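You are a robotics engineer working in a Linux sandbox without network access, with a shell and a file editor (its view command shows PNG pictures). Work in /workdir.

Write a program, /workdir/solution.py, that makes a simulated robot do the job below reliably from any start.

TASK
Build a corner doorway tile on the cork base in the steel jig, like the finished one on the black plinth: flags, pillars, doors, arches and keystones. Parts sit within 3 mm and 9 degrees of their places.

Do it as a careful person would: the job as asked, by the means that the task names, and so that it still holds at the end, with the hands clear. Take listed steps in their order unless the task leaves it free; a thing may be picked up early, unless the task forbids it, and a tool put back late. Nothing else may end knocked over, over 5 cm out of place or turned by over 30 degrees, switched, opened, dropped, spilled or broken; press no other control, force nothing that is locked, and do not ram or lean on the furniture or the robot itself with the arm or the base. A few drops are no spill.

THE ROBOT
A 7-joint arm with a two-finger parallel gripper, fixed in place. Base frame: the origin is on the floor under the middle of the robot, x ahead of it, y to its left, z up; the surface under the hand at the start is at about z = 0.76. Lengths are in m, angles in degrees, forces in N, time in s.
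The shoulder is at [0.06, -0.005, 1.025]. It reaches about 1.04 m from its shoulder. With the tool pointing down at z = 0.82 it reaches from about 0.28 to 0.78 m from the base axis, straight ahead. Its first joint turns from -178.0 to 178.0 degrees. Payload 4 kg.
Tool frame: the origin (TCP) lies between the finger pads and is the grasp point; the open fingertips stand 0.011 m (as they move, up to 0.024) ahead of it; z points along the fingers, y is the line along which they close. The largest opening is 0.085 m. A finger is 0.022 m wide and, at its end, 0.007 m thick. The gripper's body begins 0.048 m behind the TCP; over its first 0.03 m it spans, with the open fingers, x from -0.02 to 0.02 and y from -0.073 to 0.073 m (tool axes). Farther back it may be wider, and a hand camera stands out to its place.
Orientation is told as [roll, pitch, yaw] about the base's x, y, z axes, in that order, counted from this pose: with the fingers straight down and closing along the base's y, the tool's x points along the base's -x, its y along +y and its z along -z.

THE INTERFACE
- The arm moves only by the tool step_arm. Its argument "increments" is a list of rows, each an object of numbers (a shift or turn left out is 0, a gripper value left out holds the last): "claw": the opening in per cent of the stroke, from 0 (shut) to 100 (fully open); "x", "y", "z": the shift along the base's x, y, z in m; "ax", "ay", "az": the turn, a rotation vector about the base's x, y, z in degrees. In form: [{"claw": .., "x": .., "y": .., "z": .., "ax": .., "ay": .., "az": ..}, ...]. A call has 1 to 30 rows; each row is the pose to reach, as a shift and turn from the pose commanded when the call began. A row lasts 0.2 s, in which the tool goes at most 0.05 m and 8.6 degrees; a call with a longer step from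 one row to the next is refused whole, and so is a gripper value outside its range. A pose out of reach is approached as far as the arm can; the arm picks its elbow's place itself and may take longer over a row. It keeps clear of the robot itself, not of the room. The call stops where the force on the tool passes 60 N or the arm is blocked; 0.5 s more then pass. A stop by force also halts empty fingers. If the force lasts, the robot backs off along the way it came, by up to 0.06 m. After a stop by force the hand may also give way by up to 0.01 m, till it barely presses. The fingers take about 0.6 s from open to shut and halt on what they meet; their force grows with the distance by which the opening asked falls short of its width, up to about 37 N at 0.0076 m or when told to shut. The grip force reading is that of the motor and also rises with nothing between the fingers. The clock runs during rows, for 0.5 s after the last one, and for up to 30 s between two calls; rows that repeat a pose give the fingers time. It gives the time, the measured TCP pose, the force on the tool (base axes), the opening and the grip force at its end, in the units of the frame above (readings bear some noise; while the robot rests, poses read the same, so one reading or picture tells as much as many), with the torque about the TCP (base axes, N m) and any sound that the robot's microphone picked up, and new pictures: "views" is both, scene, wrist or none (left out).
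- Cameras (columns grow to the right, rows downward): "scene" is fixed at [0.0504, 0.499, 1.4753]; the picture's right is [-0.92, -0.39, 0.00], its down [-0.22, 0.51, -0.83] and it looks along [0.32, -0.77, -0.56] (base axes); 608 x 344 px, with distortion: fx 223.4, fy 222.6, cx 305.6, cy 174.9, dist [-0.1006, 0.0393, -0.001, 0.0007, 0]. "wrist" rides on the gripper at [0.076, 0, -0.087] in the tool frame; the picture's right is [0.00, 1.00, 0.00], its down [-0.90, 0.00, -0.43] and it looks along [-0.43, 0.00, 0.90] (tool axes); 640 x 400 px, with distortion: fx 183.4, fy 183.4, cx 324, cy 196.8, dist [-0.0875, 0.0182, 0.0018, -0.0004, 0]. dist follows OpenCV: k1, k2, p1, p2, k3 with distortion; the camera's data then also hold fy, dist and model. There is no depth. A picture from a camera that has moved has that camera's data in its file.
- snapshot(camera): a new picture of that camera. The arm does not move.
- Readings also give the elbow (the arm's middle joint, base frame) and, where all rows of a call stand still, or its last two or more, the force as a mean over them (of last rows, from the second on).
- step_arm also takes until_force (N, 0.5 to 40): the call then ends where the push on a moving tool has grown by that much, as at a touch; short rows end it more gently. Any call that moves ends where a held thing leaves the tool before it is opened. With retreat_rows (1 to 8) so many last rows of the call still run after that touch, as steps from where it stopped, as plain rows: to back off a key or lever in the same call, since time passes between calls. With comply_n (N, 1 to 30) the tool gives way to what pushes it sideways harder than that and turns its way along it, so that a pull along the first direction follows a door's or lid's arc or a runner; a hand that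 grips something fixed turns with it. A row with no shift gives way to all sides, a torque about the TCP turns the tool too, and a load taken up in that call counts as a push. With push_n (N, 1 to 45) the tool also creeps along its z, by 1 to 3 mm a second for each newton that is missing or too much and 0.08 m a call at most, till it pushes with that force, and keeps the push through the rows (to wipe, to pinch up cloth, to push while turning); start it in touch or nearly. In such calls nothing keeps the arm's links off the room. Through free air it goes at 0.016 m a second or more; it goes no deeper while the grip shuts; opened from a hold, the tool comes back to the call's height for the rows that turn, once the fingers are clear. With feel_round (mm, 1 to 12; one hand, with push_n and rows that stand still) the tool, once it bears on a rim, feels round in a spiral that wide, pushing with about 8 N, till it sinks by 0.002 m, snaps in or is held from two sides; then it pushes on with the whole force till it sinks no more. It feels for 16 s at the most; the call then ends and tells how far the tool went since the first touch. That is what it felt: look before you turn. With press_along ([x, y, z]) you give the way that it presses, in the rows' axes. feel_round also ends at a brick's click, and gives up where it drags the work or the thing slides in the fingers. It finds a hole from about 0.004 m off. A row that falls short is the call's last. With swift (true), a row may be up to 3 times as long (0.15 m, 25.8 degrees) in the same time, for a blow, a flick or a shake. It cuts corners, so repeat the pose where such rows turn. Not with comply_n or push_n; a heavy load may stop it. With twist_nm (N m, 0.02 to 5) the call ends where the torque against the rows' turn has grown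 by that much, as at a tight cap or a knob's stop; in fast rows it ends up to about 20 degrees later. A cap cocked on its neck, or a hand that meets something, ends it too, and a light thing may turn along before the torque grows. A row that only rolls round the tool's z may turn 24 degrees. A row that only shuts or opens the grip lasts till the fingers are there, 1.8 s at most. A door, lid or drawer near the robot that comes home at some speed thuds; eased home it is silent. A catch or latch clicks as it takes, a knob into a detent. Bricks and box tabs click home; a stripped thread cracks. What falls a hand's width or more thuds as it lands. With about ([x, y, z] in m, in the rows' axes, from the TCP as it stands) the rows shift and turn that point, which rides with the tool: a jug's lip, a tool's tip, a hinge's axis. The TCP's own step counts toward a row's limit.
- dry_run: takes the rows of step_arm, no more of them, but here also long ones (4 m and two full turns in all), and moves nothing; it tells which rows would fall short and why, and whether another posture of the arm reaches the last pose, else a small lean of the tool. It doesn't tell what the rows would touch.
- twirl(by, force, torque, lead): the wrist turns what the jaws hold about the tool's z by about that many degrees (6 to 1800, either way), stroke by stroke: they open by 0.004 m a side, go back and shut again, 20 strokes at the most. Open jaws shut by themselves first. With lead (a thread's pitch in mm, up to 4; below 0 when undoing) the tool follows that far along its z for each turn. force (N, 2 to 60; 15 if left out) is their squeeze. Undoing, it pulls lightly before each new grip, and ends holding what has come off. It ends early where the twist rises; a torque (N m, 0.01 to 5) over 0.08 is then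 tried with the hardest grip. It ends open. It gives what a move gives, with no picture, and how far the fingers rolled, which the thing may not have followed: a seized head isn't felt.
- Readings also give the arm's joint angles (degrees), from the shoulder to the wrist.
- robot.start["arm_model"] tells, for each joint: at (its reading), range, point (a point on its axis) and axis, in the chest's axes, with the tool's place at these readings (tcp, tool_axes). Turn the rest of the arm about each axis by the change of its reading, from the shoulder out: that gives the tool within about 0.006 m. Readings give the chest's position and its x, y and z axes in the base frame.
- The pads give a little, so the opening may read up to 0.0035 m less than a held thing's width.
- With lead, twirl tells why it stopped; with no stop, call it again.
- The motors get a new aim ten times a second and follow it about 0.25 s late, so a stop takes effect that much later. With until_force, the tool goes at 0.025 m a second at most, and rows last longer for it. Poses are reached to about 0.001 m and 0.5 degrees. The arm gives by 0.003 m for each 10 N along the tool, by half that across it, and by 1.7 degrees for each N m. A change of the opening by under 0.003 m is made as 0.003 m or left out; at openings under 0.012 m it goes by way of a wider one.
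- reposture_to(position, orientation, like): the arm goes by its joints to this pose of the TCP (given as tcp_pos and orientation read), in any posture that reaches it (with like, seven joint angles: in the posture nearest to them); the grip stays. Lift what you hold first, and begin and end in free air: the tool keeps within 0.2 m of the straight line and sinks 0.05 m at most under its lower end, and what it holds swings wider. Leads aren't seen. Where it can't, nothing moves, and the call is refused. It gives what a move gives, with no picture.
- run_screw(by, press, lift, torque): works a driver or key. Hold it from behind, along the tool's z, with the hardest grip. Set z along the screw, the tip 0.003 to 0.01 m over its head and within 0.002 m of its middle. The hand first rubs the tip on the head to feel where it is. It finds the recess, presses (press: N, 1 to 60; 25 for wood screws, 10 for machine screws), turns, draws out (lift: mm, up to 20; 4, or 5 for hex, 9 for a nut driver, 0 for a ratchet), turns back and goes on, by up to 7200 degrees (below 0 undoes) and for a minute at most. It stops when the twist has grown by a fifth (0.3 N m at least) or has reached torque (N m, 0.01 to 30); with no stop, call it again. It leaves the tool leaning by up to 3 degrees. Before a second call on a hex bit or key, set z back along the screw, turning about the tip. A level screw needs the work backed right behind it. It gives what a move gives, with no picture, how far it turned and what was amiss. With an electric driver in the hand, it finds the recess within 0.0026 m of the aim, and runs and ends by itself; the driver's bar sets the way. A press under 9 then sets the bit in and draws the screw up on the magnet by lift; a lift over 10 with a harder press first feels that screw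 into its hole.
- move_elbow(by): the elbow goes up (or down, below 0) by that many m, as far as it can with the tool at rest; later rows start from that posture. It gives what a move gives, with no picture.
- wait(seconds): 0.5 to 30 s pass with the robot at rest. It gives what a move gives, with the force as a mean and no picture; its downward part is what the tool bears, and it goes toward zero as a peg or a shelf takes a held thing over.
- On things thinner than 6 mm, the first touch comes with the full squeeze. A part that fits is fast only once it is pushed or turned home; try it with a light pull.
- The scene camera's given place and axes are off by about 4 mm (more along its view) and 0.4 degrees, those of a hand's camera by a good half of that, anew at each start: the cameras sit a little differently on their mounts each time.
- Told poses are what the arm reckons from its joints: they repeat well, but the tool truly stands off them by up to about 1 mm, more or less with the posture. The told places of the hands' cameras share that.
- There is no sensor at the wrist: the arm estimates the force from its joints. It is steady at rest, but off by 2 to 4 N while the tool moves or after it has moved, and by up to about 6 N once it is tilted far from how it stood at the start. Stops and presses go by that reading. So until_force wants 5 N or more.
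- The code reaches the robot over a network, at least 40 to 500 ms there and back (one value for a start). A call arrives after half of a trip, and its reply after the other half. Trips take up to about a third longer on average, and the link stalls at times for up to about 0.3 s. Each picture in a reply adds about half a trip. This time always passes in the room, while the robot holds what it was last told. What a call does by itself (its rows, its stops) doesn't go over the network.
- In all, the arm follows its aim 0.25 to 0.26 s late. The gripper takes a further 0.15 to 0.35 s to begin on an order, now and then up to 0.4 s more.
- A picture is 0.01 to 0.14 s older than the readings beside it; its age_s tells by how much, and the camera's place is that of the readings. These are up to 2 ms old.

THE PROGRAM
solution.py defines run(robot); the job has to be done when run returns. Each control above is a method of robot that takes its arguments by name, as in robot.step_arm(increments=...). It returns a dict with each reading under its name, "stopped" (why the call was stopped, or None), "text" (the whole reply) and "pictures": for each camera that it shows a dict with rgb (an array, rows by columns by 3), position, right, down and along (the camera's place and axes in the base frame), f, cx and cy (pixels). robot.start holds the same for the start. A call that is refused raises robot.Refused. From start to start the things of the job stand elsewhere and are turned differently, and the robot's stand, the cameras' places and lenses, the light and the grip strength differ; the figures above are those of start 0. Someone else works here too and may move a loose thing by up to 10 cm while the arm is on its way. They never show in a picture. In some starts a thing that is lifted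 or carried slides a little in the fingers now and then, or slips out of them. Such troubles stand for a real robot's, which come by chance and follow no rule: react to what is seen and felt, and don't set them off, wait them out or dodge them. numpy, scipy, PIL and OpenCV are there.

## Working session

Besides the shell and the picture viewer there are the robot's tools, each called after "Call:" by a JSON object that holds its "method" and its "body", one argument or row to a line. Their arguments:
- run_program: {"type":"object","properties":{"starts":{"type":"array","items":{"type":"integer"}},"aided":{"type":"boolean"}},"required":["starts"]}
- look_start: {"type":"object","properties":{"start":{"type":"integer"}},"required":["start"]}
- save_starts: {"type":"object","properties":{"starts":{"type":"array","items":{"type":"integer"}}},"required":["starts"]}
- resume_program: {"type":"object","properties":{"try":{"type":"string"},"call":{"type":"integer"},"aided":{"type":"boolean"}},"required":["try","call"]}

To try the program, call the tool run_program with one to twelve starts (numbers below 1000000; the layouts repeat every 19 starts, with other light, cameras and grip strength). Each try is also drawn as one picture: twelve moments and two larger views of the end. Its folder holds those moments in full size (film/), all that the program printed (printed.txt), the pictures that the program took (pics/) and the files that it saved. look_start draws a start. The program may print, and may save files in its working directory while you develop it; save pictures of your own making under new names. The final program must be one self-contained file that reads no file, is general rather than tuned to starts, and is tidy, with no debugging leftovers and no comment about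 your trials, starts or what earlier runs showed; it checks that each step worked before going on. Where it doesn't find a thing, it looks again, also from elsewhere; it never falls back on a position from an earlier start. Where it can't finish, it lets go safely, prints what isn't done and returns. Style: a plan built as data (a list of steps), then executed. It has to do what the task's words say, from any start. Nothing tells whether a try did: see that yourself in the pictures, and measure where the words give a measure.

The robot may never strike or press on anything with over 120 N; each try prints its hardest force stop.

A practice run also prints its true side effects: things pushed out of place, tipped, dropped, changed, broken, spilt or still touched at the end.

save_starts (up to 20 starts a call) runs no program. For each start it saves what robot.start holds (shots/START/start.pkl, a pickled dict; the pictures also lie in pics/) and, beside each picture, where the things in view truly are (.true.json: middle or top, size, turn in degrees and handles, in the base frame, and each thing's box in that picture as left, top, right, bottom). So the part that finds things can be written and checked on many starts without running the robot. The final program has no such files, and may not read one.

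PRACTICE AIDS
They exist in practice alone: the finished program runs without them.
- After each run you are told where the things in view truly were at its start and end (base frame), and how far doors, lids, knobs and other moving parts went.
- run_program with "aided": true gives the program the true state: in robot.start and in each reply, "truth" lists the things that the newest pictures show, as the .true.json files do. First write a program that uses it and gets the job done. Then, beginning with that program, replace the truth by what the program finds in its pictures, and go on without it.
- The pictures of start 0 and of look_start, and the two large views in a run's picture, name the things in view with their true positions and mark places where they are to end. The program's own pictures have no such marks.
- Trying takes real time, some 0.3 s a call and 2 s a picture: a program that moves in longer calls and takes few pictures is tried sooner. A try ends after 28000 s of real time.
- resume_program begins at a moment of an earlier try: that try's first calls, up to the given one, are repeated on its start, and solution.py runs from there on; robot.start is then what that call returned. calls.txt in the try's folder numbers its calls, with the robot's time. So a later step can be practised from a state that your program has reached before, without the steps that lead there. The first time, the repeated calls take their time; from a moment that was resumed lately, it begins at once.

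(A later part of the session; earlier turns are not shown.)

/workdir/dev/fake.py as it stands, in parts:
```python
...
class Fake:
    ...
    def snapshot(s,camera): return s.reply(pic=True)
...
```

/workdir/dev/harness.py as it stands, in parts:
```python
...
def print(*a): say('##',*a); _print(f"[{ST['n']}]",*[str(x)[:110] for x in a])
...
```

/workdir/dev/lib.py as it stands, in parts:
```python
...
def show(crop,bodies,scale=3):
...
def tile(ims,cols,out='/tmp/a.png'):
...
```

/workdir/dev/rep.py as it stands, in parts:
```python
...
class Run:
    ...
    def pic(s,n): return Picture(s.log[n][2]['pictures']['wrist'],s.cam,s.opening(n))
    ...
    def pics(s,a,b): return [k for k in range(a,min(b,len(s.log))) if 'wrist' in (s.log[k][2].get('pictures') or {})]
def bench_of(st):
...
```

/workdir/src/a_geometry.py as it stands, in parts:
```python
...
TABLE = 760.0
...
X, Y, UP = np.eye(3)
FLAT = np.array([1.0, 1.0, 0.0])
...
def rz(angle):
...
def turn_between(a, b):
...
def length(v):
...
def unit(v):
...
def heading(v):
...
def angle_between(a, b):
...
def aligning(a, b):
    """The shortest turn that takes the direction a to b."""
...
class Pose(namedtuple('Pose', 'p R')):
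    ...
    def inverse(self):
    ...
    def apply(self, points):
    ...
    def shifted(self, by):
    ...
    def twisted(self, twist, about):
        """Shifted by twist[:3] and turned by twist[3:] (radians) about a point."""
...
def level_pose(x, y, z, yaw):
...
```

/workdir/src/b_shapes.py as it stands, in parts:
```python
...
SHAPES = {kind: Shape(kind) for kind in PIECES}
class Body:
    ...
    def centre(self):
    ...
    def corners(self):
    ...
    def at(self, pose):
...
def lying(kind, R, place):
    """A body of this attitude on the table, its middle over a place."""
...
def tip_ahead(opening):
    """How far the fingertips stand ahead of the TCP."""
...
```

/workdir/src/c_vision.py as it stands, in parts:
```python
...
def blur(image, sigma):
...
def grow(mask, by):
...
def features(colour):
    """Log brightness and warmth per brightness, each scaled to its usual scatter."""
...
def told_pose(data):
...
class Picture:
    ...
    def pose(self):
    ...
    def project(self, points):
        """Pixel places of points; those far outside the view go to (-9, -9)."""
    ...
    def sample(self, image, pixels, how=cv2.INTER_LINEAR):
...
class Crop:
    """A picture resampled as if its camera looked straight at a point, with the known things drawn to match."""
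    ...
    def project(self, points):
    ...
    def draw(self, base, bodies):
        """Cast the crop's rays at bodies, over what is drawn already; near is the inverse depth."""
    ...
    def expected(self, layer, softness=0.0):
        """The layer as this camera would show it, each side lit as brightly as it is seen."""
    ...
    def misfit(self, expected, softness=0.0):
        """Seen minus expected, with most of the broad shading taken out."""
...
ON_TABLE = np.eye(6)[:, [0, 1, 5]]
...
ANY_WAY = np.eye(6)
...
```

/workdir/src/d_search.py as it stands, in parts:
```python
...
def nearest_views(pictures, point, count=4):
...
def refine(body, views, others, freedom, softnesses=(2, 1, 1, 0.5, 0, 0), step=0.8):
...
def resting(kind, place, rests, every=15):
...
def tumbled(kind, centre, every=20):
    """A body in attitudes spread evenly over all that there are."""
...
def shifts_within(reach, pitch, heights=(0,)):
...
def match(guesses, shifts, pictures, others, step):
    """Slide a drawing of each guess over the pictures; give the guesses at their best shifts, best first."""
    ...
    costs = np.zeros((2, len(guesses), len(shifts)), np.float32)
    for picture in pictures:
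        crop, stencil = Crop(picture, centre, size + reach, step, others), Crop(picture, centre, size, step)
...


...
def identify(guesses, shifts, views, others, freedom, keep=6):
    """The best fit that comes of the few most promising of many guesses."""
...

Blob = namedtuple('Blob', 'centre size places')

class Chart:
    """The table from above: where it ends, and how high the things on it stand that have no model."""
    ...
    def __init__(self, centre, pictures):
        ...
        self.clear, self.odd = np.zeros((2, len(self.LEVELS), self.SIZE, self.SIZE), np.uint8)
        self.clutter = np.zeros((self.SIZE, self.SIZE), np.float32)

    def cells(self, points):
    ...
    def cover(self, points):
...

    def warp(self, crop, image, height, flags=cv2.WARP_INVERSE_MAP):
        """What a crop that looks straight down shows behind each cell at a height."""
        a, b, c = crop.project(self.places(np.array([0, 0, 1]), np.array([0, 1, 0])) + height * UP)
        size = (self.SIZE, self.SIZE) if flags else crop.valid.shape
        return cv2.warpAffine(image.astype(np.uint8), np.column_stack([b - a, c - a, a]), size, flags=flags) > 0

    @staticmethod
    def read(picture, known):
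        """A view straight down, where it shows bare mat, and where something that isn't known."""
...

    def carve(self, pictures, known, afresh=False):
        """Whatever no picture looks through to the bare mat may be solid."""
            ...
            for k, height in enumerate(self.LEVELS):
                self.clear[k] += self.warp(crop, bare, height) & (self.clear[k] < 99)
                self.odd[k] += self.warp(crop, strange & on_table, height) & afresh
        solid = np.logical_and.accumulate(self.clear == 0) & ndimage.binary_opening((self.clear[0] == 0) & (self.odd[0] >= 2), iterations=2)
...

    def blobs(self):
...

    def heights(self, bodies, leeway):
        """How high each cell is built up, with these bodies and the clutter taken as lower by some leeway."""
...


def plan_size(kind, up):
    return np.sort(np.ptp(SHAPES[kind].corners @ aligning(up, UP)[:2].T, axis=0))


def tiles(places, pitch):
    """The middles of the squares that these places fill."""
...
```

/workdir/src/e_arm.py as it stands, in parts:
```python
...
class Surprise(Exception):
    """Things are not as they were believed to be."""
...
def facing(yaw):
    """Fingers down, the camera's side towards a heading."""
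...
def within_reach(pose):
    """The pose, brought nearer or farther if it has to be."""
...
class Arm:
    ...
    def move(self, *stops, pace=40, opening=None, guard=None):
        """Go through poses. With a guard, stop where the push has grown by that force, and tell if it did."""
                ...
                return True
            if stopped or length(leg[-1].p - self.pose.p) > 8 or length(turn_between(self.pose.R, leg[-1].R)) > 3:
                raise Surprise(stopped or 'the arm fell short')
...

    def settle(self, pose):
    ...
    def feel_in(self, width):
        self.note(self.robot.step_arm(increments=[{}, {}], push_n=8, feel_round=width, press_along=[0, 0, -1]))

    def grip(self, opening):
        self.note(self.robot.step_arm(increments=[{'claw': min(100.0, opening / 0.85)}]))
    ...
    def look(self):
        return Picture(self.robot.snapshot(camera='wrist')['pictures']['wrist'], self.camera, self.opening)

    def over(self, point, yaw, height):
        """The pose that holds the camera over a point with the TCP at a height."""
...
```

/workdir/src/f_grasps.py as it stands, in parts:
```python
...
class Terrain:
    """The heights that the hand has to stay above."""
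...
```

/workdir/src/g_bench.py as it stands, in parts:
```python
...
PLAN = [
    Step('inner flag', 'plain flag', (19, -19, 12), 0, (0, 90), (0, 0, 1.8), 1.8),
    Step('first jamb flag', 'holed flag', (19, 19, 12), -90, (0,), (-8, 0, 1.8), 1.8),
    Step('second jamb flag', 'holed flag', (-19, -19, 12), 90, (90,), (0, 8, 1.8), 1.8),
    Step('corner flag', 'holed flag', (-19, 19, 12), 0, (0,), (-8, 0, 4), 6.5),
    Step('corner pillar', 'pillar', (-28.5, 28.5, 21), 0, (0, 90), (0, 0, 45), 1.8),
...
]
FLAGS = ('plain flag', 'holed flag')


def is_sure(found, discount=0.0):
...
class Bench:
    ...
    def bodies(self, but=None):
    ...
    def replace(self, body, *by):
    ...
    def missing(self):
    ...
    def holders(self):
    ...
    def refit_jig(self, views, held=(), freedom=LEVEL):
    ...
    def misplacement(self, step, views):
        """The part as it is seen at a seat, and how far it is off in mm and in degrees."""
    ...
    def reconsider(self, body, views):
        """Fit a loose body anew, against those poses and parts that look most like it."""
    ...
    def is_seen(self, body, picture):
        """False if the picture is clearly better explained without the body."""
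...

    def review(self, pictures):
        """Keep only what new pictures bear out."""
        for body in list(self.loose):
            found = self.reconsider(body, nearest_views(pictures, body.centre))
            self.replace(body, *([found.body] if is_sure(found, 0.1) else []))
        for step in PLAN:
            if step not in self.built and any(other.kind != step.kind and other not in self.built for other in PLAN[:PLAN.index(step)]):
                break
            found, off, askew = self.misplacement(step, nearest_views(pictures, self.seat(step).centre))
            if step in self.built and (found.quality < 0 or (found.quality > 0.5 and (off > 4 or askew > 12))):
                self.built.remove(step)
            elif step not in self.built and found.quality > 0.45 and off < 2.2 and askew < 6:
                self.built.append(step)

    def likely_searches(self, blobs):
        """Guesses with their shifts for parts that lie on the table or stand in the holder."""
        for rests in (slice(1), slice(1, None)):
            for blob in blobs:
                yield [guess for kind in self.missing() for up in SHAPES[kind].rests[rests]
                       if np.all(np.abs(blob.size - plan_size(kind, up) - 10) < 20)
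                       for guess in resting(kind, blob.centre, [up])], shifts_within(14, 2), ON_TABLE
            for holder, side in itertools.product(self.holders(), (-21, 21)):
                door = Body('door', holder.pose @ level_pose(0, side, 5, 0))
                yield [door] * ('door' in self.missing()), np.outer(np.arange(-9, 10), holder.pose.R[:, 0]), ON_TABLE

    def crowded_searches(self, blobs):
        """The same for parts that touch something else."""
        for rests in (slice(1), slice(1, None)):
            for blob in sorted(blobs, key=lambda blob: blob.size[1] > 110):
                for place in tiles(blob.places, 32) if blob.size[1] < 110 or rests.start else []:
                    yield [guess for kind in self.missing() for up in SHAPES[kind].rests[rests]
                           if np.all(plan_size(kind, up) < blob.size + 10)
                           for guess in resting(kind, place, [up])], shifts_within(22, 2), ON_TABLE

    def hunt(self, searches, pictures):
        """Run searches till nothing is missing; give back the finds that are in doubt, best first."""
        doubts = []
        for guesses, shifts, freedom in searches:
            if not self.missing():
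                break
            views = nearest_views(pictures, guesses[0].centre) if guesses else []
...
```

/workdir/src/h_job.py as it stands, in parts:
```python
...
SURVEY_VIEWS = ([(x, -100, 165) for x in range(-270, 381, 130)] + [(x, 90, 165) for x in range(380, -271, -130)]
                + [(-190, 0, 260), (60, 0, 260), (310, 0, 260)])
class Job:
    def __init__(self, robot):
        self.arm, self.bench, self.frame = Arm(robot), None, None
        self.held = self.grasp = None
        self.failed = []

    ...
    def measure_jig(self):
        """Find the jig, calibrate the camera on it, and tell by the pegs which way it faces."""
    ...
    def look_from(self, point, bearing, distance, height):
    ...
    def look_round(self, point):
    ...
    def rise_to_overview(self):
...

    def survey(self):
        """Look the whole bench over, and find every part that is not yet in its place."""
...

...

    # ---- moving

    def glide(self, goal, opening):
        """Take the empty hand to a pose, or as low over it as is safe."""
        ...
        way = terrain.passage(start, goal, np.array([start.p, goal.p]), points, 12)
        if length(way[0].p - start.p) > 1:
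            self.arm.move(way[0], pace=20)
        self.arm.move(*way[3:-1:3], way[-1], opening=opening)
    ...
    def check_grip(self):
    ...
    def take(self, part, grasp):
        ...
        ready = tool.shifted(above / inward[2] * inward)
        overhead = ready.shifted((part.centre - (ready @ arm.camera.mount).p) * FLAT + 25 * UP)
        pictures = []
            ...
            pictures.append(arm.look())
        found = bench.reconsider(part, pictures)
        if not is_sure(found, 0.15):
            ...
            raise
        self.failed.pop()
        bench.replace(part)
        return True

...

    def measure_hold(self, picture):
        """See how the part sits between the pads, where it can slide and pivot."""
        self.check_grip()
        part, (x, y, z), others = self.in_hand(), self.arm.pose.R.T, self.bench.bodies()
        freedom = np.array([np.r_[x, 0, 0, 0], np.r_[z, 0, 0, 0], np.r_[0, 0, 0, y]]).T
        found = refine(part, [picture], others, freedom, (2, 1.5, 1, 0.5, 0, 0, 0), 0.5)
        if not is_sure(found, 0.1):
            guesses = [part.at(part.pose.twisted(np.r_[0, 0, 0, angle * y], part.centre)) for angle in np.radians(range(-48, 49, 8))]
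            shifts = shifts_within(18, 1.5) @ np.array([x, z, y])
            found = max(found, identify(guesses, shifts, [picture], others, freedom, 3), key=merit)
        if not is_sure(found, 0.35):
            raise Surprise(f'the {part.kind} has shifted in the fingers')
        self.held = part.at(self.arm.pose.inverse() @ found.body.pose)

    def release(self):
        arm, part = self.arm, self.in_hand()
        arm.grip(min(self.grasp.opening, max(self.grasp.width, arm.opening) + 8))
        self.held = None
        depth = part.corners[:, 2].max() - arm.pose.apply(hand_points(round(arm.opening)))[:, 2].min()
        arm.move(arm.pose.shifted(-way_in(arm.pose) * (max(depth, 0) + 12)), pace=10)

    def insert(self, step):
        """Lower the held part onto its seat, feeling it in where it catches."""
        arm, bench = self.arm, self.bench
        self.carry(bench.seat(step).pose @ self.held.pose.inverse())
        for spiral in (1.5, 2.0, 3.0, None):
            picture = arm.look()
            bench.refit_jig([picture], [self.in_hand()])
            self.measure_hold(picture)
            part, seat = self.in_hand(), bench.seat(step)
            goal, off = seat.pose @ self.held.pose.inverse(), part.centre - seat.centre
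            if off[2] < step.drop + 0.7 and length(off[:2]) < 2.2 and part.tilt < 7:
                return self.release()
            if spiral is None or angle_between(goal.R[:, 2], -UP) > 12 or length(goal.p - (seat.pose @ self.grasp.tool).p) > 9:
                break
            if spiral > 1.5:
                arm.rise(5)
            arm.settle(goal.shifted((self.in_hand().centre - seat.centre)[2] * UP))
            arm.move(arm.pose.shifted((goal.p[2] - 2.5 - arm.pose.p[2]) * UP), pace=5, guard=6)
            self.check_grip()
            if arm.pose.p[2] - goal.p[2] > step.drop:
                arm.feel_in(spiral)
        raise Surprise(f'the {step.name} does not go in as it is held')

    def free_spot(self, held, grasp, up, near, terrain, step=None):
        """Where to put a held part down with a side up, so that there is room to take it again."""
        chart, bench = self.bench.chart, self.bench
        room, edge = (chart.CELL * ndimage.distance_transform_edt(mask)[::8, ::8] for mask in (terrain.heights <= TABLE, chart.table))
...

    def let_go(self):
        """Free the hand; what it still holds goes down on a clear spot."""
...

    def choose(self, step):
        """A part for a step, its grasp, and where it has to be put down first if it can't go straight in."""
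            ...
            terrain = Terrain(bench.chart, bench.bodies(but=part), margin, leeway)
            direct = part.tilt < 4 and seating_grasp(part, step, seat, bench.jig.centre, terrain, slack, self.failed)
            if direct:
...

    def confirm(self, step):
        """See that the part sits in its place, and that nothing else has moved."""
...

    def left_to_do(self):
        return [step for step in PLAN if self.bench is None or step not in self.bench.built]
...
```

```bash
cd /workdir; cat > /tmp/v.py <<'E'
exec(open('/workdir/dev/rep.py').read())
ims=[]
for name,k,views in (('014_start200',1,(2,13)),('014_start202',-1,(1,9,13)),('014_start107',-1,(9,))):
    R=Run(name); S=[e[1] for e in R.ev if e[0]=='survey']
    first=R.pics(0,S[0]['n']+1)[-15:]; now=R.pics(0,S[k]['n']+1); 
    now=[min(now[-31:],key=lambda n:length(told_pose(R.log[n][2]['pictures']['wrist']).p-R.pic(f).told.p)-n*1e-2) for f in first]
    print(first,now)
    b0,b=bench_of(S[0]),bench_of(S[k])
    for v in views:
        p0,p=R.pic(first[v]),R.pic(now[v]); print(p.pose.p-p0.pose.p)
        c0,_,_=Chart.read(p0,b0.bodies()); c,bare,strange=Chart.read(p,b.bodies())
        f0,f=features(blur(c0.seen,.7)),features(blur(c.seen,.7)); K=np.ones((3,3))
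        d=np.linalg.norm(np.maximum(0,np.maximum(f-cv2.dilate(f0,K),cv2.erode(f0,K)-f)),axis=2)
        e=c.expected(c.behind); m=blur(np.linalg.norm(c.misfit(e),axis=2),1.5)*(c.behind.near>0)
        e=features(blur(c.behind.colour,.8)); e=c.expected(c.behind,.7*c.step); d2=np.linalg.norm(np.maximum(0,np.maximum(f-cv2.dilate(e,K),cv2.erode(e,K)-f)),axis=2)*(c.behind.near>0)
        g=lambda x:cv2.cvtColor(np.uint8(np.clip(x*60*c.valid,0,255)),cv2.COLOR_GRAY2BGR)
        s=show(c,[],1)[:,:c.seen.shape[1]]
        ims.append(np.hstack([s,g(d),g(m),g(d2)])[40:330])
tile(ims,1)
E
export OMP_NUM_THREADS=1 OPENBLAS_NUM_THREADS=1; python3 /tmp/v.py
```

```text
[22, 24, 26, 28, 30, 32, 34, 36, 38, 40, 42, 44, 46, 48, 50] [75, 77, 79, 81, 83, 32, 34, 36, 38, 40, 42, 44, 99, 48, 103]
[0.01 0.57 0.8 ]
[0. 0. 0.]
[22, 24, 26, 28, 30, 32, 34, 36, 38, 40, 42, 44, 46, 48, 50] [574, 576, 530, 580, 534, 584, 538, 588, 590, 592, 594, 596, 550, 600, 602]
[-1.4  -0.4   2.08]
[ 0.31  0.01 -0.09]
[-2.1 -1.1  0.1]
[22, 24, 26, 28, 30, 32, 34, 36, 38, 40, 42, 44, 46, 48, 50] [492, 494, 496, 498, 500, 502, 504, 457, 508, 510, 512, 514, 516, 469, 471]
[ 1.11  0.2  -0.4 ]
```

View /tmp/a.png

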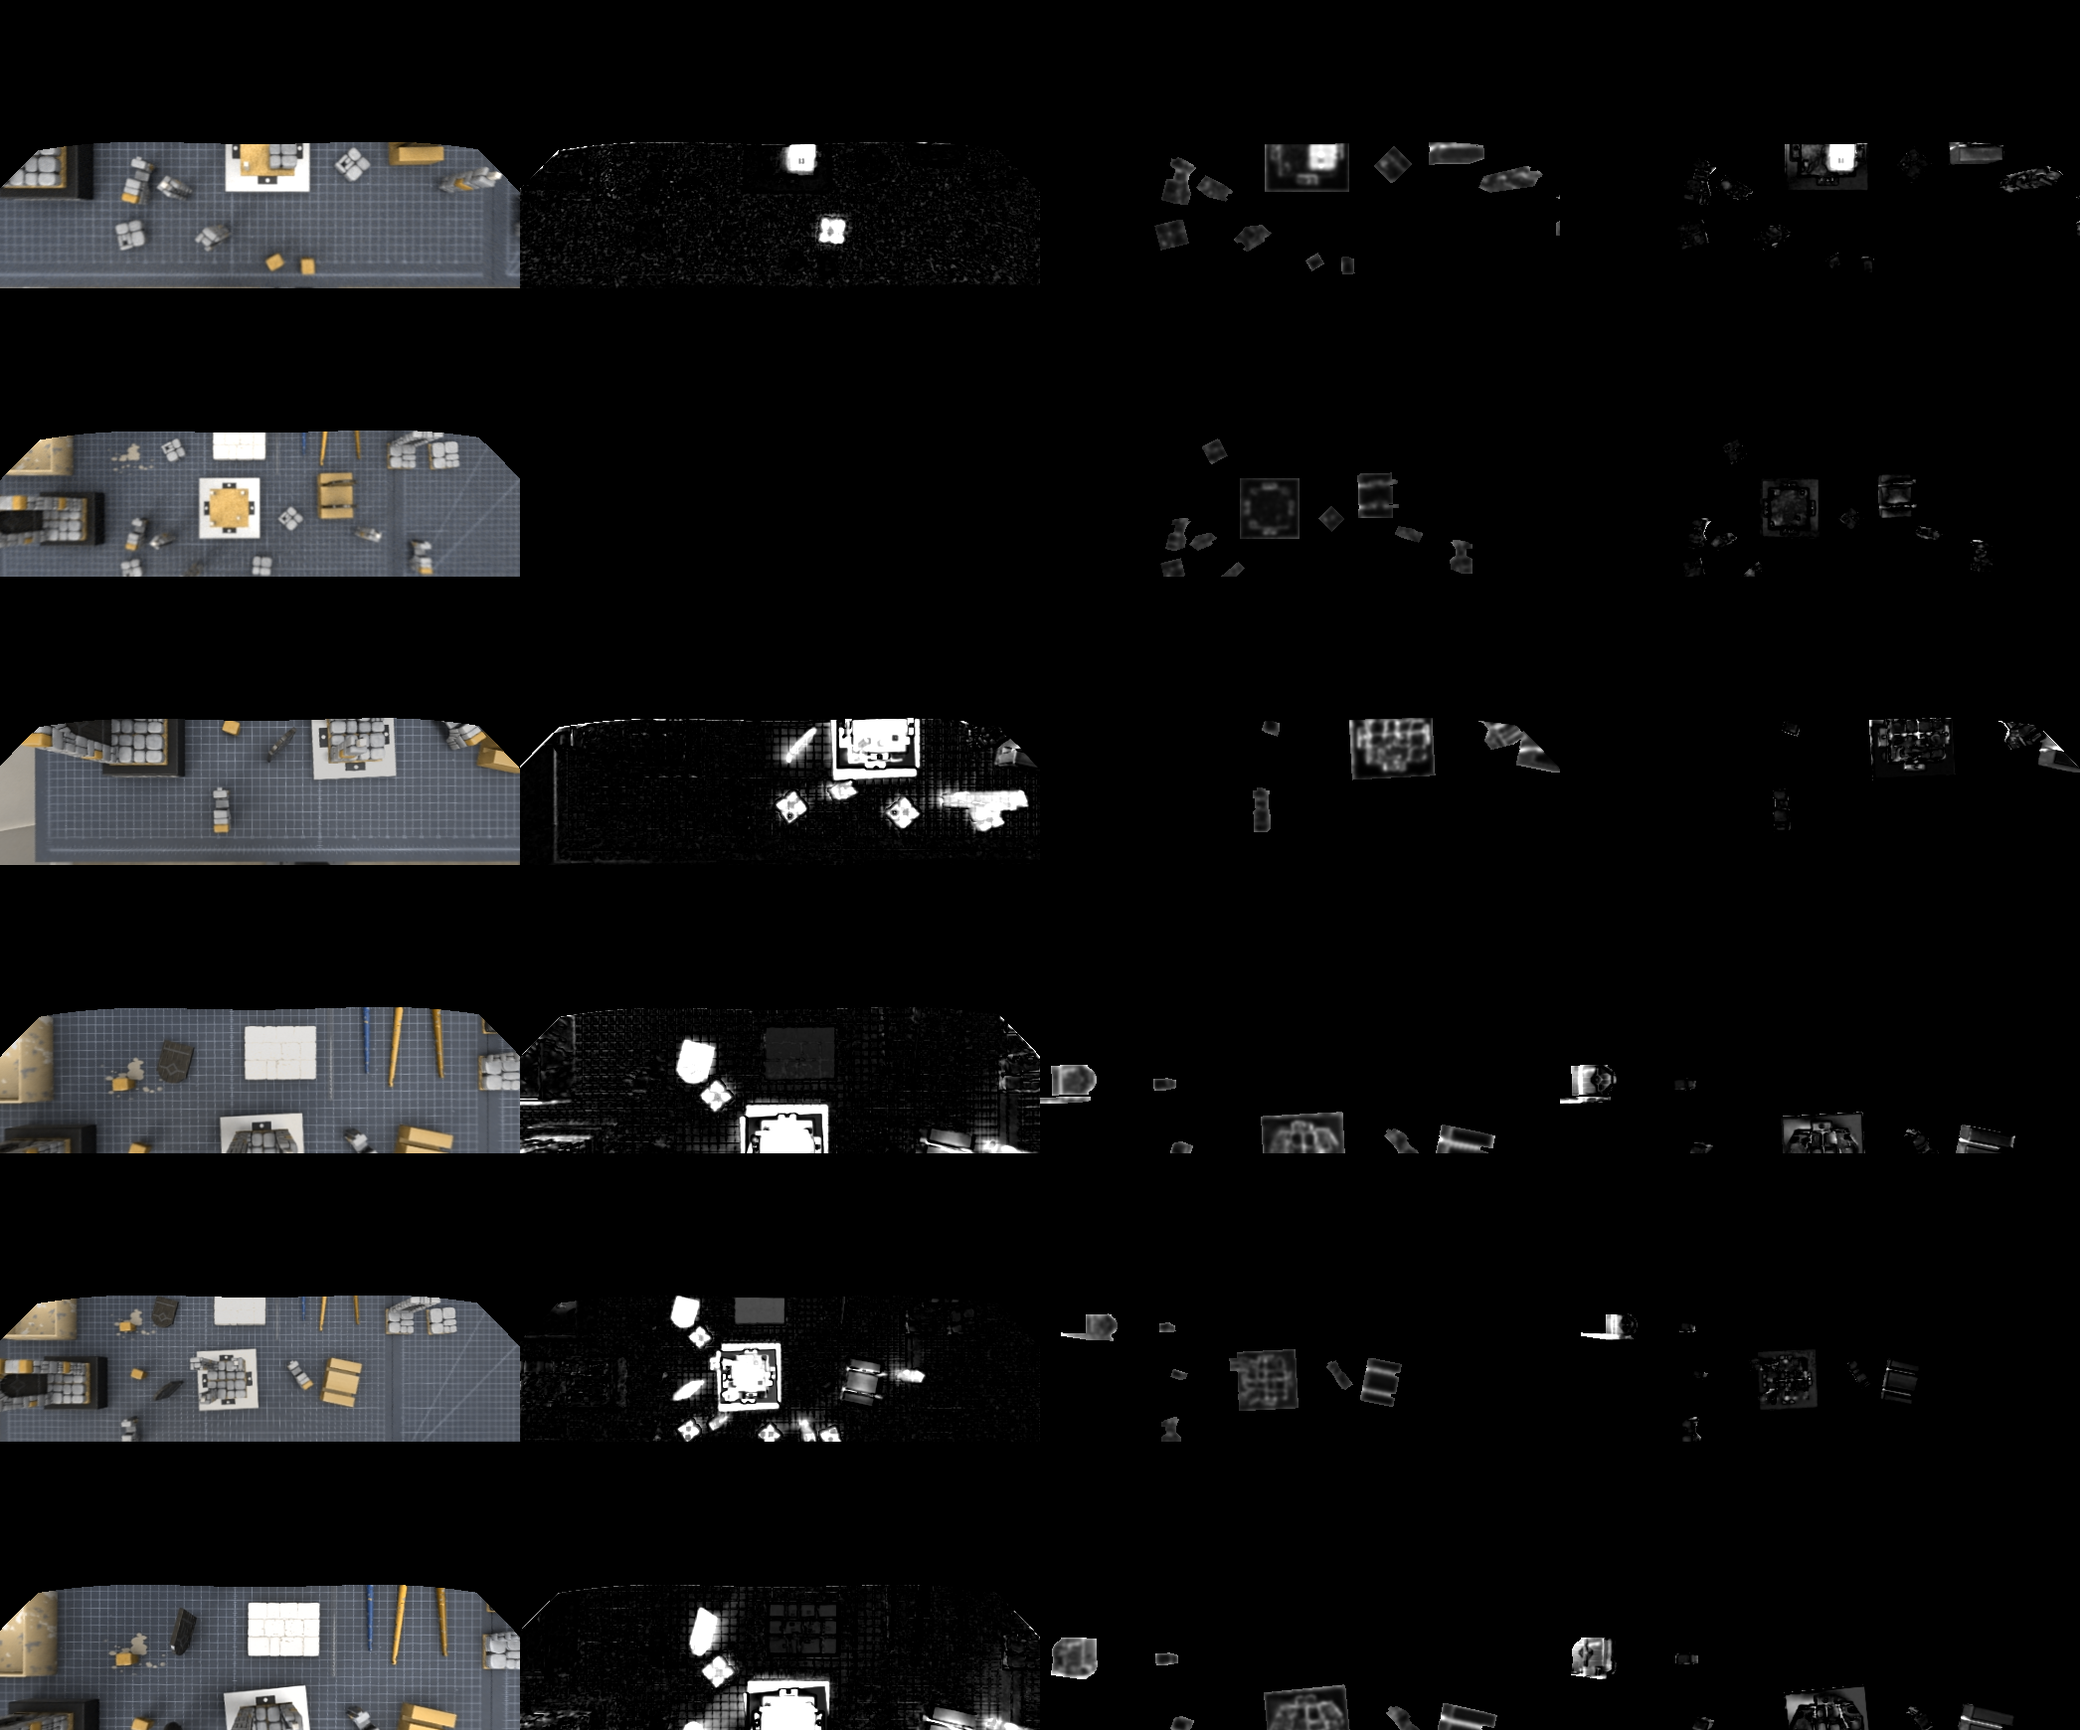

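```bash
cd /workdir; cp -r src /tmp/src_v1; python3 - <<'E'
def sub(p,a,b):
    s=open(p).read(); assert s.count(a)==1,(p,a,s.count(a)); open(p,'w').write(s.replace(a,b))
def between(p,a,b,new):
    s=open(p).read(); i=s.index(a); j=s.index(b,i) if b else len(s); open(p,'w').write(s[:i]+new+s[j:])

# ---- vision: the imprint
p='src/c_vision.py'
open(p,'a').write('''

class Imprint:
    """How a part looks as the fingers take it; later pictures show against this how it has slid and pivoted."""

    def __init__(self, picture, part):
        crop = Crop(picture, part.centre, part.shape.radius + 3, 0.7)
        near = crop.draw(crop.behind, [part]).near
        self.inner = ~grow((near == 0) | ~crop.valid, 3)
        self.points = part.pose.inverse().apply(crop.frame.apply(crop.rays / np.maximum(near, 1e-3)[..., None]))
        self.look = self.detail(picture, part)

    def detail(self, picture, part):
        """The fine light and dark on the part's faces, were it in this place."""
        pixels = picture.project(part.pose.apply(self.points))
        weight = np.float32(self.inner * picture.sample(picture.free, pixels))
        bright = blur(np.log(picture.sample(picture.colour[..., 0], pixels) + 0.1) * weight, 0.7) / (blur(weight, 0.7) + 1e-6)
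        detail = ((bright - blur(bright * weight, 4) / (blur(weight, 4) + 1e-6)) * weight)[self.inner]
        return detail / (length(detail) + 1e-6)

    def follow(self, picture, part, pivot):
        """The part moved between the pads till it looks as it did, and how well it then does."""
        x, y, z = picture.tool.R.T
        moves = np.array([np.r_[x, 0, 0, 0], np.r_[z, 0, 0, 0], np.r_[0, 0, 0, y / 30]])
        prior, amounts = np.diag(IMPRINT_PRIOR), np.zeros(3)

        def moved(by):
            return part.at(part.pose.twisted(by @ moves, pivot))

        for _ in range(10):
            slope = np.array([self.detail(picture, moved(amounts + nudge)) - self.detail(picture, moved(amounts - nudge))
                              for nudge in 0.3 * np.eye(3)]) / 0.6
            rest = self.look - self.detail(picture, moved(amounts))
            amounts += 1.3 * np.linalg.solve(slope @ slope.T + prior, slope @ rest - prior @ amounts)
        return moved(amounts), float(self.look @ self.detail(picture, moved(amounts)))


IMPRINT_PRIOR = [0.01, 0.0003, 0.0003]
''')

# ---- chart: suspects
p='src/d_search.py'
between(p,'    def warp(self','    @staticmethod','''    def warp(self, crop, image, height, flags=cv2.WARP_INVERSE_MAP):
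        """What a crop that looks straight down shows behind each cell at a height."""
        a, b, c = crop.project(self.places(np.array([0, 0, 1]), np.array([0, 1, 0])) + height * UP)
        size = (self.SIZE, self.SIZE) if flags else crop.valid.shape
        warped = cv2.warpAffine(np.float32(image), np.column_stack([b - a, c - a, a]), size, flags=flags)
        return warped > 0 if image.dtype == bool else warped

''')
sub(p,"        self.clutter = np.zeros((self.SIZE, self.SIZE), np.float32)\n","        self.clutter, self.first_views = np.zeros((self.SIZE, self.SIZE), np.float32), []\n")
between(p,'    def carve(self','        for picture in pictures:','''    def carve(self, pictures, known):
        """Whatever no picture looks through to the bare mat may be solid."""
        self.clear[:] = self.odd[:] = 0
''')
sub(p,"self.clear[k] += self.warp(crop, bare, height) & (self.clear[k] < 99)","self.clear[k] += self.warp(crop, bare, height)")
sub(p,"self.warp(crop, strange & on_table, height) & afresh","self.warp(crop, strange & on_table, height)")
sub(p,"    def heights(self, bodies",'''    def novelty(self, picture, known):
        """A view straight down, and how far it is from both the known bodies and the first view from there."""
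        crop, _, strange = self.read(picture, known)
        now = features(blur(crop.seen, 0.7))
        novelty = np.where(crop.behind.near > 0, beyond(now, crop.expected(crop.behind, 0.7 * crop.step)), 3 * strange)
        for old in self.first_views:
            if length(old.frame.p - crop.frame.p) < 6:
                change = beyond(now, features(blur(old.seen, 0.7)))
                novelty = np.where(old.behind.near > 0, novelty, np.minimum(novelty, change))
        return crop, blur(np.float32(np.minimum(novelty, 3)), 1.0)

    def suspects(self, pictures, known):
        """The places where most views show something new, the plainest first."""
        levels = self.LEVELS[:18]
        total, count = np.zeros((2, len(levels), self.SIZE, self.SIZE), np.float32)
        for picture in pictures:
            crop, novelty = self.novelty(picture, known)
            for k, height in enumerate(levels):
                open_view = self.warp(crop, crop.valid & (crop.behind.near * (crop.frame.p[2] - TABLE - height) < 1), height)
                total[k] += self.warp(crop, novelty, height) * open_view
                count[k] += open_view
        top = ndimage.maximum_filter(self.heights(known, 0) - TABLE, 7)
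        scores = total / (count + 0.7) * (levels[:, None, None] < top + 16) * self.table
        score = blur(scores.max(0), 1.5)
        places = []
        while len(places) < 6 and score.max() > 0.5:
            peak = np.unravel_index(score.argmax(), score.shape)
            labels, _ = ndimage.label(score > 0.6 * score[peak])
            rows, columns = np.nonzero(labels == labels[peak])
            near = np.hypot(rows - peak[0], columns - peak[1]) < 70 / self.CELL
            rows, columns = rows[near], columns[near]
            profile = scores[:, rows, columns].sum(1)
            places.append((score[rows, columns].sum(), self.places(rows, columns).mean(0) + UP * np.average(levels, weights=profile ** 4)))
            score[grow(self.cover(self.places(rows, columns)), 4)] = 0
        return [place for _, place in sorted(places, key=lambda weighed: -weighed[0])]

    def heights(self, bodies''')
sub(p,"Blob = namedtuple(",'''def beyond(now, before):
    """How far features lie outside all that another picture shows at and next to each pixel."""
    kernel = np.ones((3, 3))
    return np.linalg.norm(np.maximum(0, np.maximum(now - cv2.dilate(before, kernel), cv2.erode(before, kernel) - now)), axis=2)


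Blob = namedtuple(''')

# ---- arm
p='src/e_arm.py'
sub(p,"length(leg[-1].p - self.pose.p) > 8 or length(turn_between(self.pose.R, leg[-1].R)) > 3","length(leg[-1].p - self.pose.p) > 15 or length(turn_between(self.pose.R, leg[-1].R)) > 6")
sub(p,"press_along=[0, 0, -1]))\n","press_along=[0, 0, -1]))\n        self.rise(2)\n")
sub(p,"        return Picture(self.robot.snapshot(camera='wrist')['pictures']['wrist'], self.camera, self.opening)\n",
"        picture = Picture(self.robot.snapshot(camera='wrist')['pictures']['wrist'], self.camera, self.opening)\n        self.pose = picture.tool\n        return picture\n")

# ---- bench
p='src/g_bench.py'
between(p,'    def review(self',None,'''    def review(self, pictures):
        """Keep only what new pictures bear out."""
        for body in list(self.loose):
            found = self.reconsider(body, nearest_views(pictures, body.centre))
            self.replace(body, *([found.body] if is_sure(found, 0.1) else []))
        for step in PLAN:
            if step not in self.built and any(other.kind != step.kind and other not in self.built for other in PLAN[:PLAN.index(step)]):
                break
            found, off, askew = self.misplacement(step, nearest_views(pictures, self.seat(step).centre))
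            if step in self.built and (found.quality < 0 or (found.quality > 0.5 and (off > 4 or askew > 12))):
                self.built.remove(step)
            elif step not in self.built and step.kind in self.missing() and is_sure(found, 0.15) and off < 2.2 and askew < 6:
                self.built.append(step)

    def admit(self, finds):
        """Take the finds that are sure and still wanted, the best first."""
        for found in sorted(finds, key=lambda found: -found.quality):
            if is_sure(found) and found.body.kind in self.missing() and self.is_free(found.body.centre):
                self.loose.append(found.body)

    def is_free(self, place):
        return all(length((body.centre - place)[:2]) > 14 for body in self.loose)

    def upright_at(self, place, reach, fits, pictures):
        """The best fit of a missing thing that stands about a place, of those whose size fits."""
        guesses = [guess for kind in self.missing() if kind != 'door' and fits(plan_size(kind)) for guess in resting(kind, place, [UP])]
        return self.best_of(guesses, shifts_within(reach, 2), pictures)

    def best_of(self, guesses, shifts, pictures, freedom=ON_TABLE):
        views = nearest_views(pictures, guesses[0].centre) if guesses else []
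        return [identify(guesses, shifts, views, self.bodies(), freedom)] if views else []

    def find_doors(self, pictures):
        for holder, side in itertools.product(self.holders(), (-21, 21)):
            door = Body('door', holder.pose @ level_pose(0, side, 5, 0))
            if 'door' in self.missing() and self.is_free(door.centre):
                self.admit(self.best_of([door], np.outer(np.arange(-9, 10), holder.pose.R[:, 0]), pictures))

    def take_stock(self, pictures):
        """Find the parts as they are laid out, first those that stand alone; give back the finds that are in doubt."""
        self.chart.carve(pictures, self.bodies())
        finds = [found for blob in self.chart.blobs() if length(blob.centre - self.jig.centre) < 520
                 for found in self.upright_at(blob.centre, 14, lambda size: np.all(np.abs(blob.size - size - 10) < 20), pictures)]
        self.admit(finds)
        self.find_doors(pictures)
        self.chart.carve(pictures, self.bodies())
        for blob in self.chart.blobs():
            for place in tiles(blob.places, 32):
                if blob.size[1] < 170 and length(place - self.jig.centre) < 450:
                    finds += self.upright_at(place, 22, lambda size: np.all(size < blob.size + 10), pictures)
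        self.admit(finds)
        self.find_doors(pictures)
        return [found.body for found in sorted(finds, key=lambda found: -found.quality) if is_sure(found, 0.25)]

    def lying_at(self, place, pictures):
        """The best fit of a missing thing that rests on the table about a place, whichever side is up."""
        guesses = [guess for kind in self.missing() for guess in resting(kind, place, SHAPES[kind].rests)]
        return self.best_of(guesses, shifts_within(24, 2), pictures)

    def tumbled_at(self, place, pictures):
        """The best fits of missing parts that lie on or against something about a place."""
        shifts = shifts_within(21, 3, range(-15, 16, 3))
        return [found for kind in self.missing() if kind != 'holder' for found in self.best_of(tumbled(kind, place), shifts, pictures, ANY_WAY)]
''')
sub('src/d_search.py',"def plan_size(kind, up):\n    return np.sort(np.ptp(SHAPES[kind].corners @ aligning(up, UP)[:2].T, axis=0))","def plan_size(kind):\n    return np.sort(np.ptp(SHAPES[kind].corners[:, :2], axis=0))")
sub(p,"FLAGS = ('plain flag', 'holed flag')\n","FLAGS = ('plain flag', 'holed flag')\nPRESS_POINTS = {'plain flag': (0, 0), 'holed flag': (6, -6), 'arch': (17, 0)}\n")

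# ---- job
p='src/h_job.py'
sub(p,"self.held = self.grasp = None\n        self.failed = []","self.held = self.grasp = self.imprint = None\n        self.failed, self.stocked = [], False")
between(p,'    def survey(self','    # ---- moving','''    def sweep(self):
        self.rise_to_overview()
        pictures = []
        for x, y, height in SURVEY_VIEWS:
            self.arm.move(self.arm.over(self.frame.apply(np.array([x, y, 0])), heading(self.frame.R[:, 1]), TABLE + height))
            pictures.append(self.arm.look())
        return pictures

    def survey(self):
        """Look the whole bench over, and find every part that is not yet in its place."""
        pictures = []
        if self.bench is None:
            jig, pictures = self.measure_jig()
            self.bench, self.frame = Bench(jig), jig.pose
        bench, sweep = self.bench, self.sweep()
        pictures += sweep
        if bench.chart is None:
            bench.chart = Chart(self.frame.p, pictures)
        else:
            self.relocate_jig(pictures)
            bench.review(pictures)
        if self.stocked:
            self.find_strays(pictures)
        else:
            self.find_stock(pictures)
            bench.chart.first_views = [bench.chart.read(picture, bench.bodies())[0] for picture in sweep]
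        bench.chart.carve(pictures, bench.bodies())

    def find_stock(self, pictures):
        bench = self.bench
        for body in bench.take_stock(pictures)[:20]:
            if body.kind in bench.missing() and bench.is_free(body.centre):
                close = self.look_round(body.centre)
                bench.admit(bench.upright_at(body.centre, 16, lambda size: True, close))
                bench.find_doors(close)
        self.stocked = not bench.missing()

    def find_strays(self, pictures):
        """Look for missing parts wherever something new shows, on the table first and then on the jig."""
        bench = self.bench
        bench.find_doors(pictures)
        if not bench.missing():
            return
        places = bench.chart.suspects(pictures, bench.bodies())
        bench.chart.carve(pictures, bench.bodies())
        for place in places:
            if bench.missing() and bench.is_free(place):
                finds = [found for found in bench.lying_at(place, pictures) if is_sure(found, -0.1)]
                if not finds:
                    close = self.look_round(place)
                    finds = bench.lying_at(place, close) + bench.tumbled_at(place, close)
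                bench.admit(finds)
                bench.find_doors(pictures)

    def relocate_jig(self, pictures):
        bench = self.bench
        bench.jig = lying('jig', bench.jig.pose.R, bench.jig.centre)
        try:
            bench.refit_jig(nearest_views(pictures, bench.jig.centre), freedom=ON_TABLE)
        except Surprise:
            guesses = [lying('jig', rz(yaw) @ bench.jig.pose.R, bench.jig.centre) for yaw in range(-40, 41, 8)]
            guess, _ = match(guesses, shifts_within(120, 4), nearest_views(pictures, bench.jig.centre), [], 4.0)[0]
            bench.jig = refine(guess, nearest_views(pictures, guess.centre), [], ON_TABLE, (5, 4, 3, 2), 2.0).body
            bench.refit_jig(nearest_views(pictures, guess.centre), freedom=ON_TABLE)

''')
sub(p,'''        if length(way[0].p - start.p) > 1:
''','''        way = [within_reach(pose) for pose in way]
        if length(way[0].p - start.p) > 1:
''')
between(p,'        overhead = ready.shifted(',"        found = bench.reconsider",'''        overhead = ready.shifted((part.centre - (ready @ arm.camera.mount).p) * FLAT + 10 * UP)
        aside = 60 * unit(tool.R[:, 1] * FLAT)
        pictures = []
        for pose in (overhead.shifted(aside), overhead.shifted(-aside), ready):
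            self.glide(within_reach(pose), grasp.opening)
            pictures.append(arm.look())
''')
sub(p,'''        self.failed.pop()
        bench.replace(part)
''','''        self.imprint = Imprint(arm.look(), self.in_hand())
        self.failed.pop()
        bench.replace(part)
''')
between(p,'    def measure_hold(self','    def release(self','''    def measure_hold(self, picture):
        """See how the part sits between the pads, where it can slide and pivot."""
        self.check_grip()
        part, (x, y, z), others = self.in_hand(), self.arm.pose.R.T, self.bench.bodies()
        pivot = self.arm.pose.p + z * (tip_ahead(self.grasp.width) - (3 if part.kind in FLAGS else 10))
        patterned = part.kind not in ('door', 'keystone')
        moved, likeness = self.imprint.follow(picture, part, pivot) if patterned else (part, 0.0)
        if likeness < 0.7:
            freedom = np.array([np.r_[z, 0, 0, 0], np.r_[np.cross(y, part.centre - pivot), y]]).T
            guesses = [part.at(part.pose.twisted(np.r_[0, 0, 0, angle * y], pivot)) for angle in np.radians(range(-32, 33, 4))]
            still = refine(part, [picture], others, freedom, (), 0.5)
            found = max(refine(part, [picture], others, freedom, (2, 1.5, 1, 0.5, 0, 0), 0.5),
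                        identify(guesses, np.outer(np.arange(-6, 24), z), [picture], others, freedom, 3), key=merit)
            moved = found.body if found.quality > still.quality + 0.12 else part
            if patterned:
                followed, likeness = self.imprint.follow(picture, moved, pivot)
                moved = followed if likeness > 0.55 else moved
        self.held = part.at(self.arm.pose.inverse() @ moved.pose)

''')
between(p,'    def insert(self','    def free_spot(self','''    def insert(self, step):
        """Lower the held part onto its seat, feeling it in where it catches; False if it has to be taken anew."""
        arm, bench = self.arm, self.bench
        self.carry(bench.seat(step).pose @ self.held.pose.inverse())
        for spiral in (1.5, 2.0, None):
            picture = arm.look()
            bench.refit_jig([picture], [self.in_hand()])
            self.measure_hold(picture)
            part, seat = self.in_hand(), bench.seat(step)
            goal, off = seat.pose @ self.held.pose.inverse(), part.centre - seat.centre
            if off[2] < step.drop + 0.7 and length(off[:2]) < 2.5 and part.tilt < 8:
                self.release()
                return True
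            if spiral is None or angle_between(goal.R[:, 2], -UP) > 8 or length(goal.p - (seat.pose @ self.grasp.tool).p) > 9:
                break
            if spiral > 1.5:
                arm.rise(5)
            arm.settle(goal.shifted((self.in_hand().centre - seat.centre)[2] * UP))
            arm.move(arm.pose.shifted((goal.p[2] - 2.5 - arm.pose.p[2]) * UP), pace=5, guard=6)
            self.check_grip()
            if arm.pose.p[2] - goal.p[2] > step.drop:
                arm.feel_in(spiral)
        arm.rise(10)
        return False

''')
between(p,'    def let_go(self','    def choose(self','''    def put_aside(self, step=None):
        """Put the held part down on a clear spot, as nearly as can be the way up that it is."""
        part, terrain = self.in_hand(), Terrain(self.bench.chart, self.bench.bodies(), 4)
        for up in sorted(part.shape.rests, key=lambda up: -up @ part.pose.R[2])[:3]:
            target = self.free_spot(self.held, self.grasp, up, part.centre, terrain, step)
            if target is not None:
                return self.set_down(target, blind=step is None)
        self.arm.move(self.arm.pose.shifted((TABLE - part.corners[:, 2].min()) * UP), pace=5, guard=5)
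        self.release()

    def let_go(self):
        """Free the hand and raise it."""
        if self.held is not None and self.arm.opening > 2.5:
            self.grasp = self.grasp._replace(width=self.arm.opening)
            self.put_aside()
        self.held = None
        self.arm.rise(max(1, TABLE + 130 - self.arm.pose.p[2]))

''')
sub(p,"direct = part.tilt < 4 and seating_grasp","direct = part.tilt < 0.1 and seating_grasp")
between(p,'    def confirm(self','    def left_to_do','''    def press(self, step):
        """Push a part that hangs above its seat home with the shut fingers."""
        seat = self.bench.seat(step)
        spot = seat.pose.apply(np.array([*PRESS_POINTS.get(step.kind, (0, 0)), seat.shape.high[2]]))
        tool = min((Pose(spot + tip_ahead(0) * UP, seat.pose.R @ facing(yaw)) for yaw in (0, 180)), key=strain)
        self.glide(tool.shifted(20 * UP), 0)
        self.arm.move(tool.shifted(-3 * UP), pace=5, guard=12)
        self.arm.rise(20)

    def confirm(self, step):
        """See that the part sits in its place, and that nothing else has moved."""
        bench, seat = self.bench, self.bench.seat(step)
        bench.built.append(step)
        for presses_left in (2, 1, 0):
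            views = [self.look_from(seat.centre, heading(bench.jig.pose.R[:, 0]) + bearing, 70, seat.centre[2] + 70) for bearing in (-90, 0)]
            bench.refit_jig(views)
            found, off, askew = bench.misplacement(step, views)
            rise = (found.body.centre - bench.seat(step).centre)[2]
            if not (presses_left and is_sure(found, 0.3) and off < 6 and rise > 1.3):
                break
            self.press(step)
        if not is_sure(found, 0.3) or off > 2.6 or askew > 8:
            bench.built.remove(step)
            raise Surprise(f'the {step.name} does not sit right')
        self.failed.clear()
        self.rise_to_overview()
        picture = self.arm.look()
        if not all(bench.is_seen(body, picture) for body in bench.loose):
            raise Surprise('a loose part has moved')

    def attempt(self, step):
        known, part, grasp, target = self.choose(step)
        self.bench.replace(known, part)
        if not self.take(part, grasp):
            return
        if target is not None:
            self.set_down(target)
        elif self.insert(step):
            self.confirm(step)
        else:
            self.put_aside(step)

''')
E
grep -n "afresh\|hunt" src/*.py
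```

```text
(no output)
```

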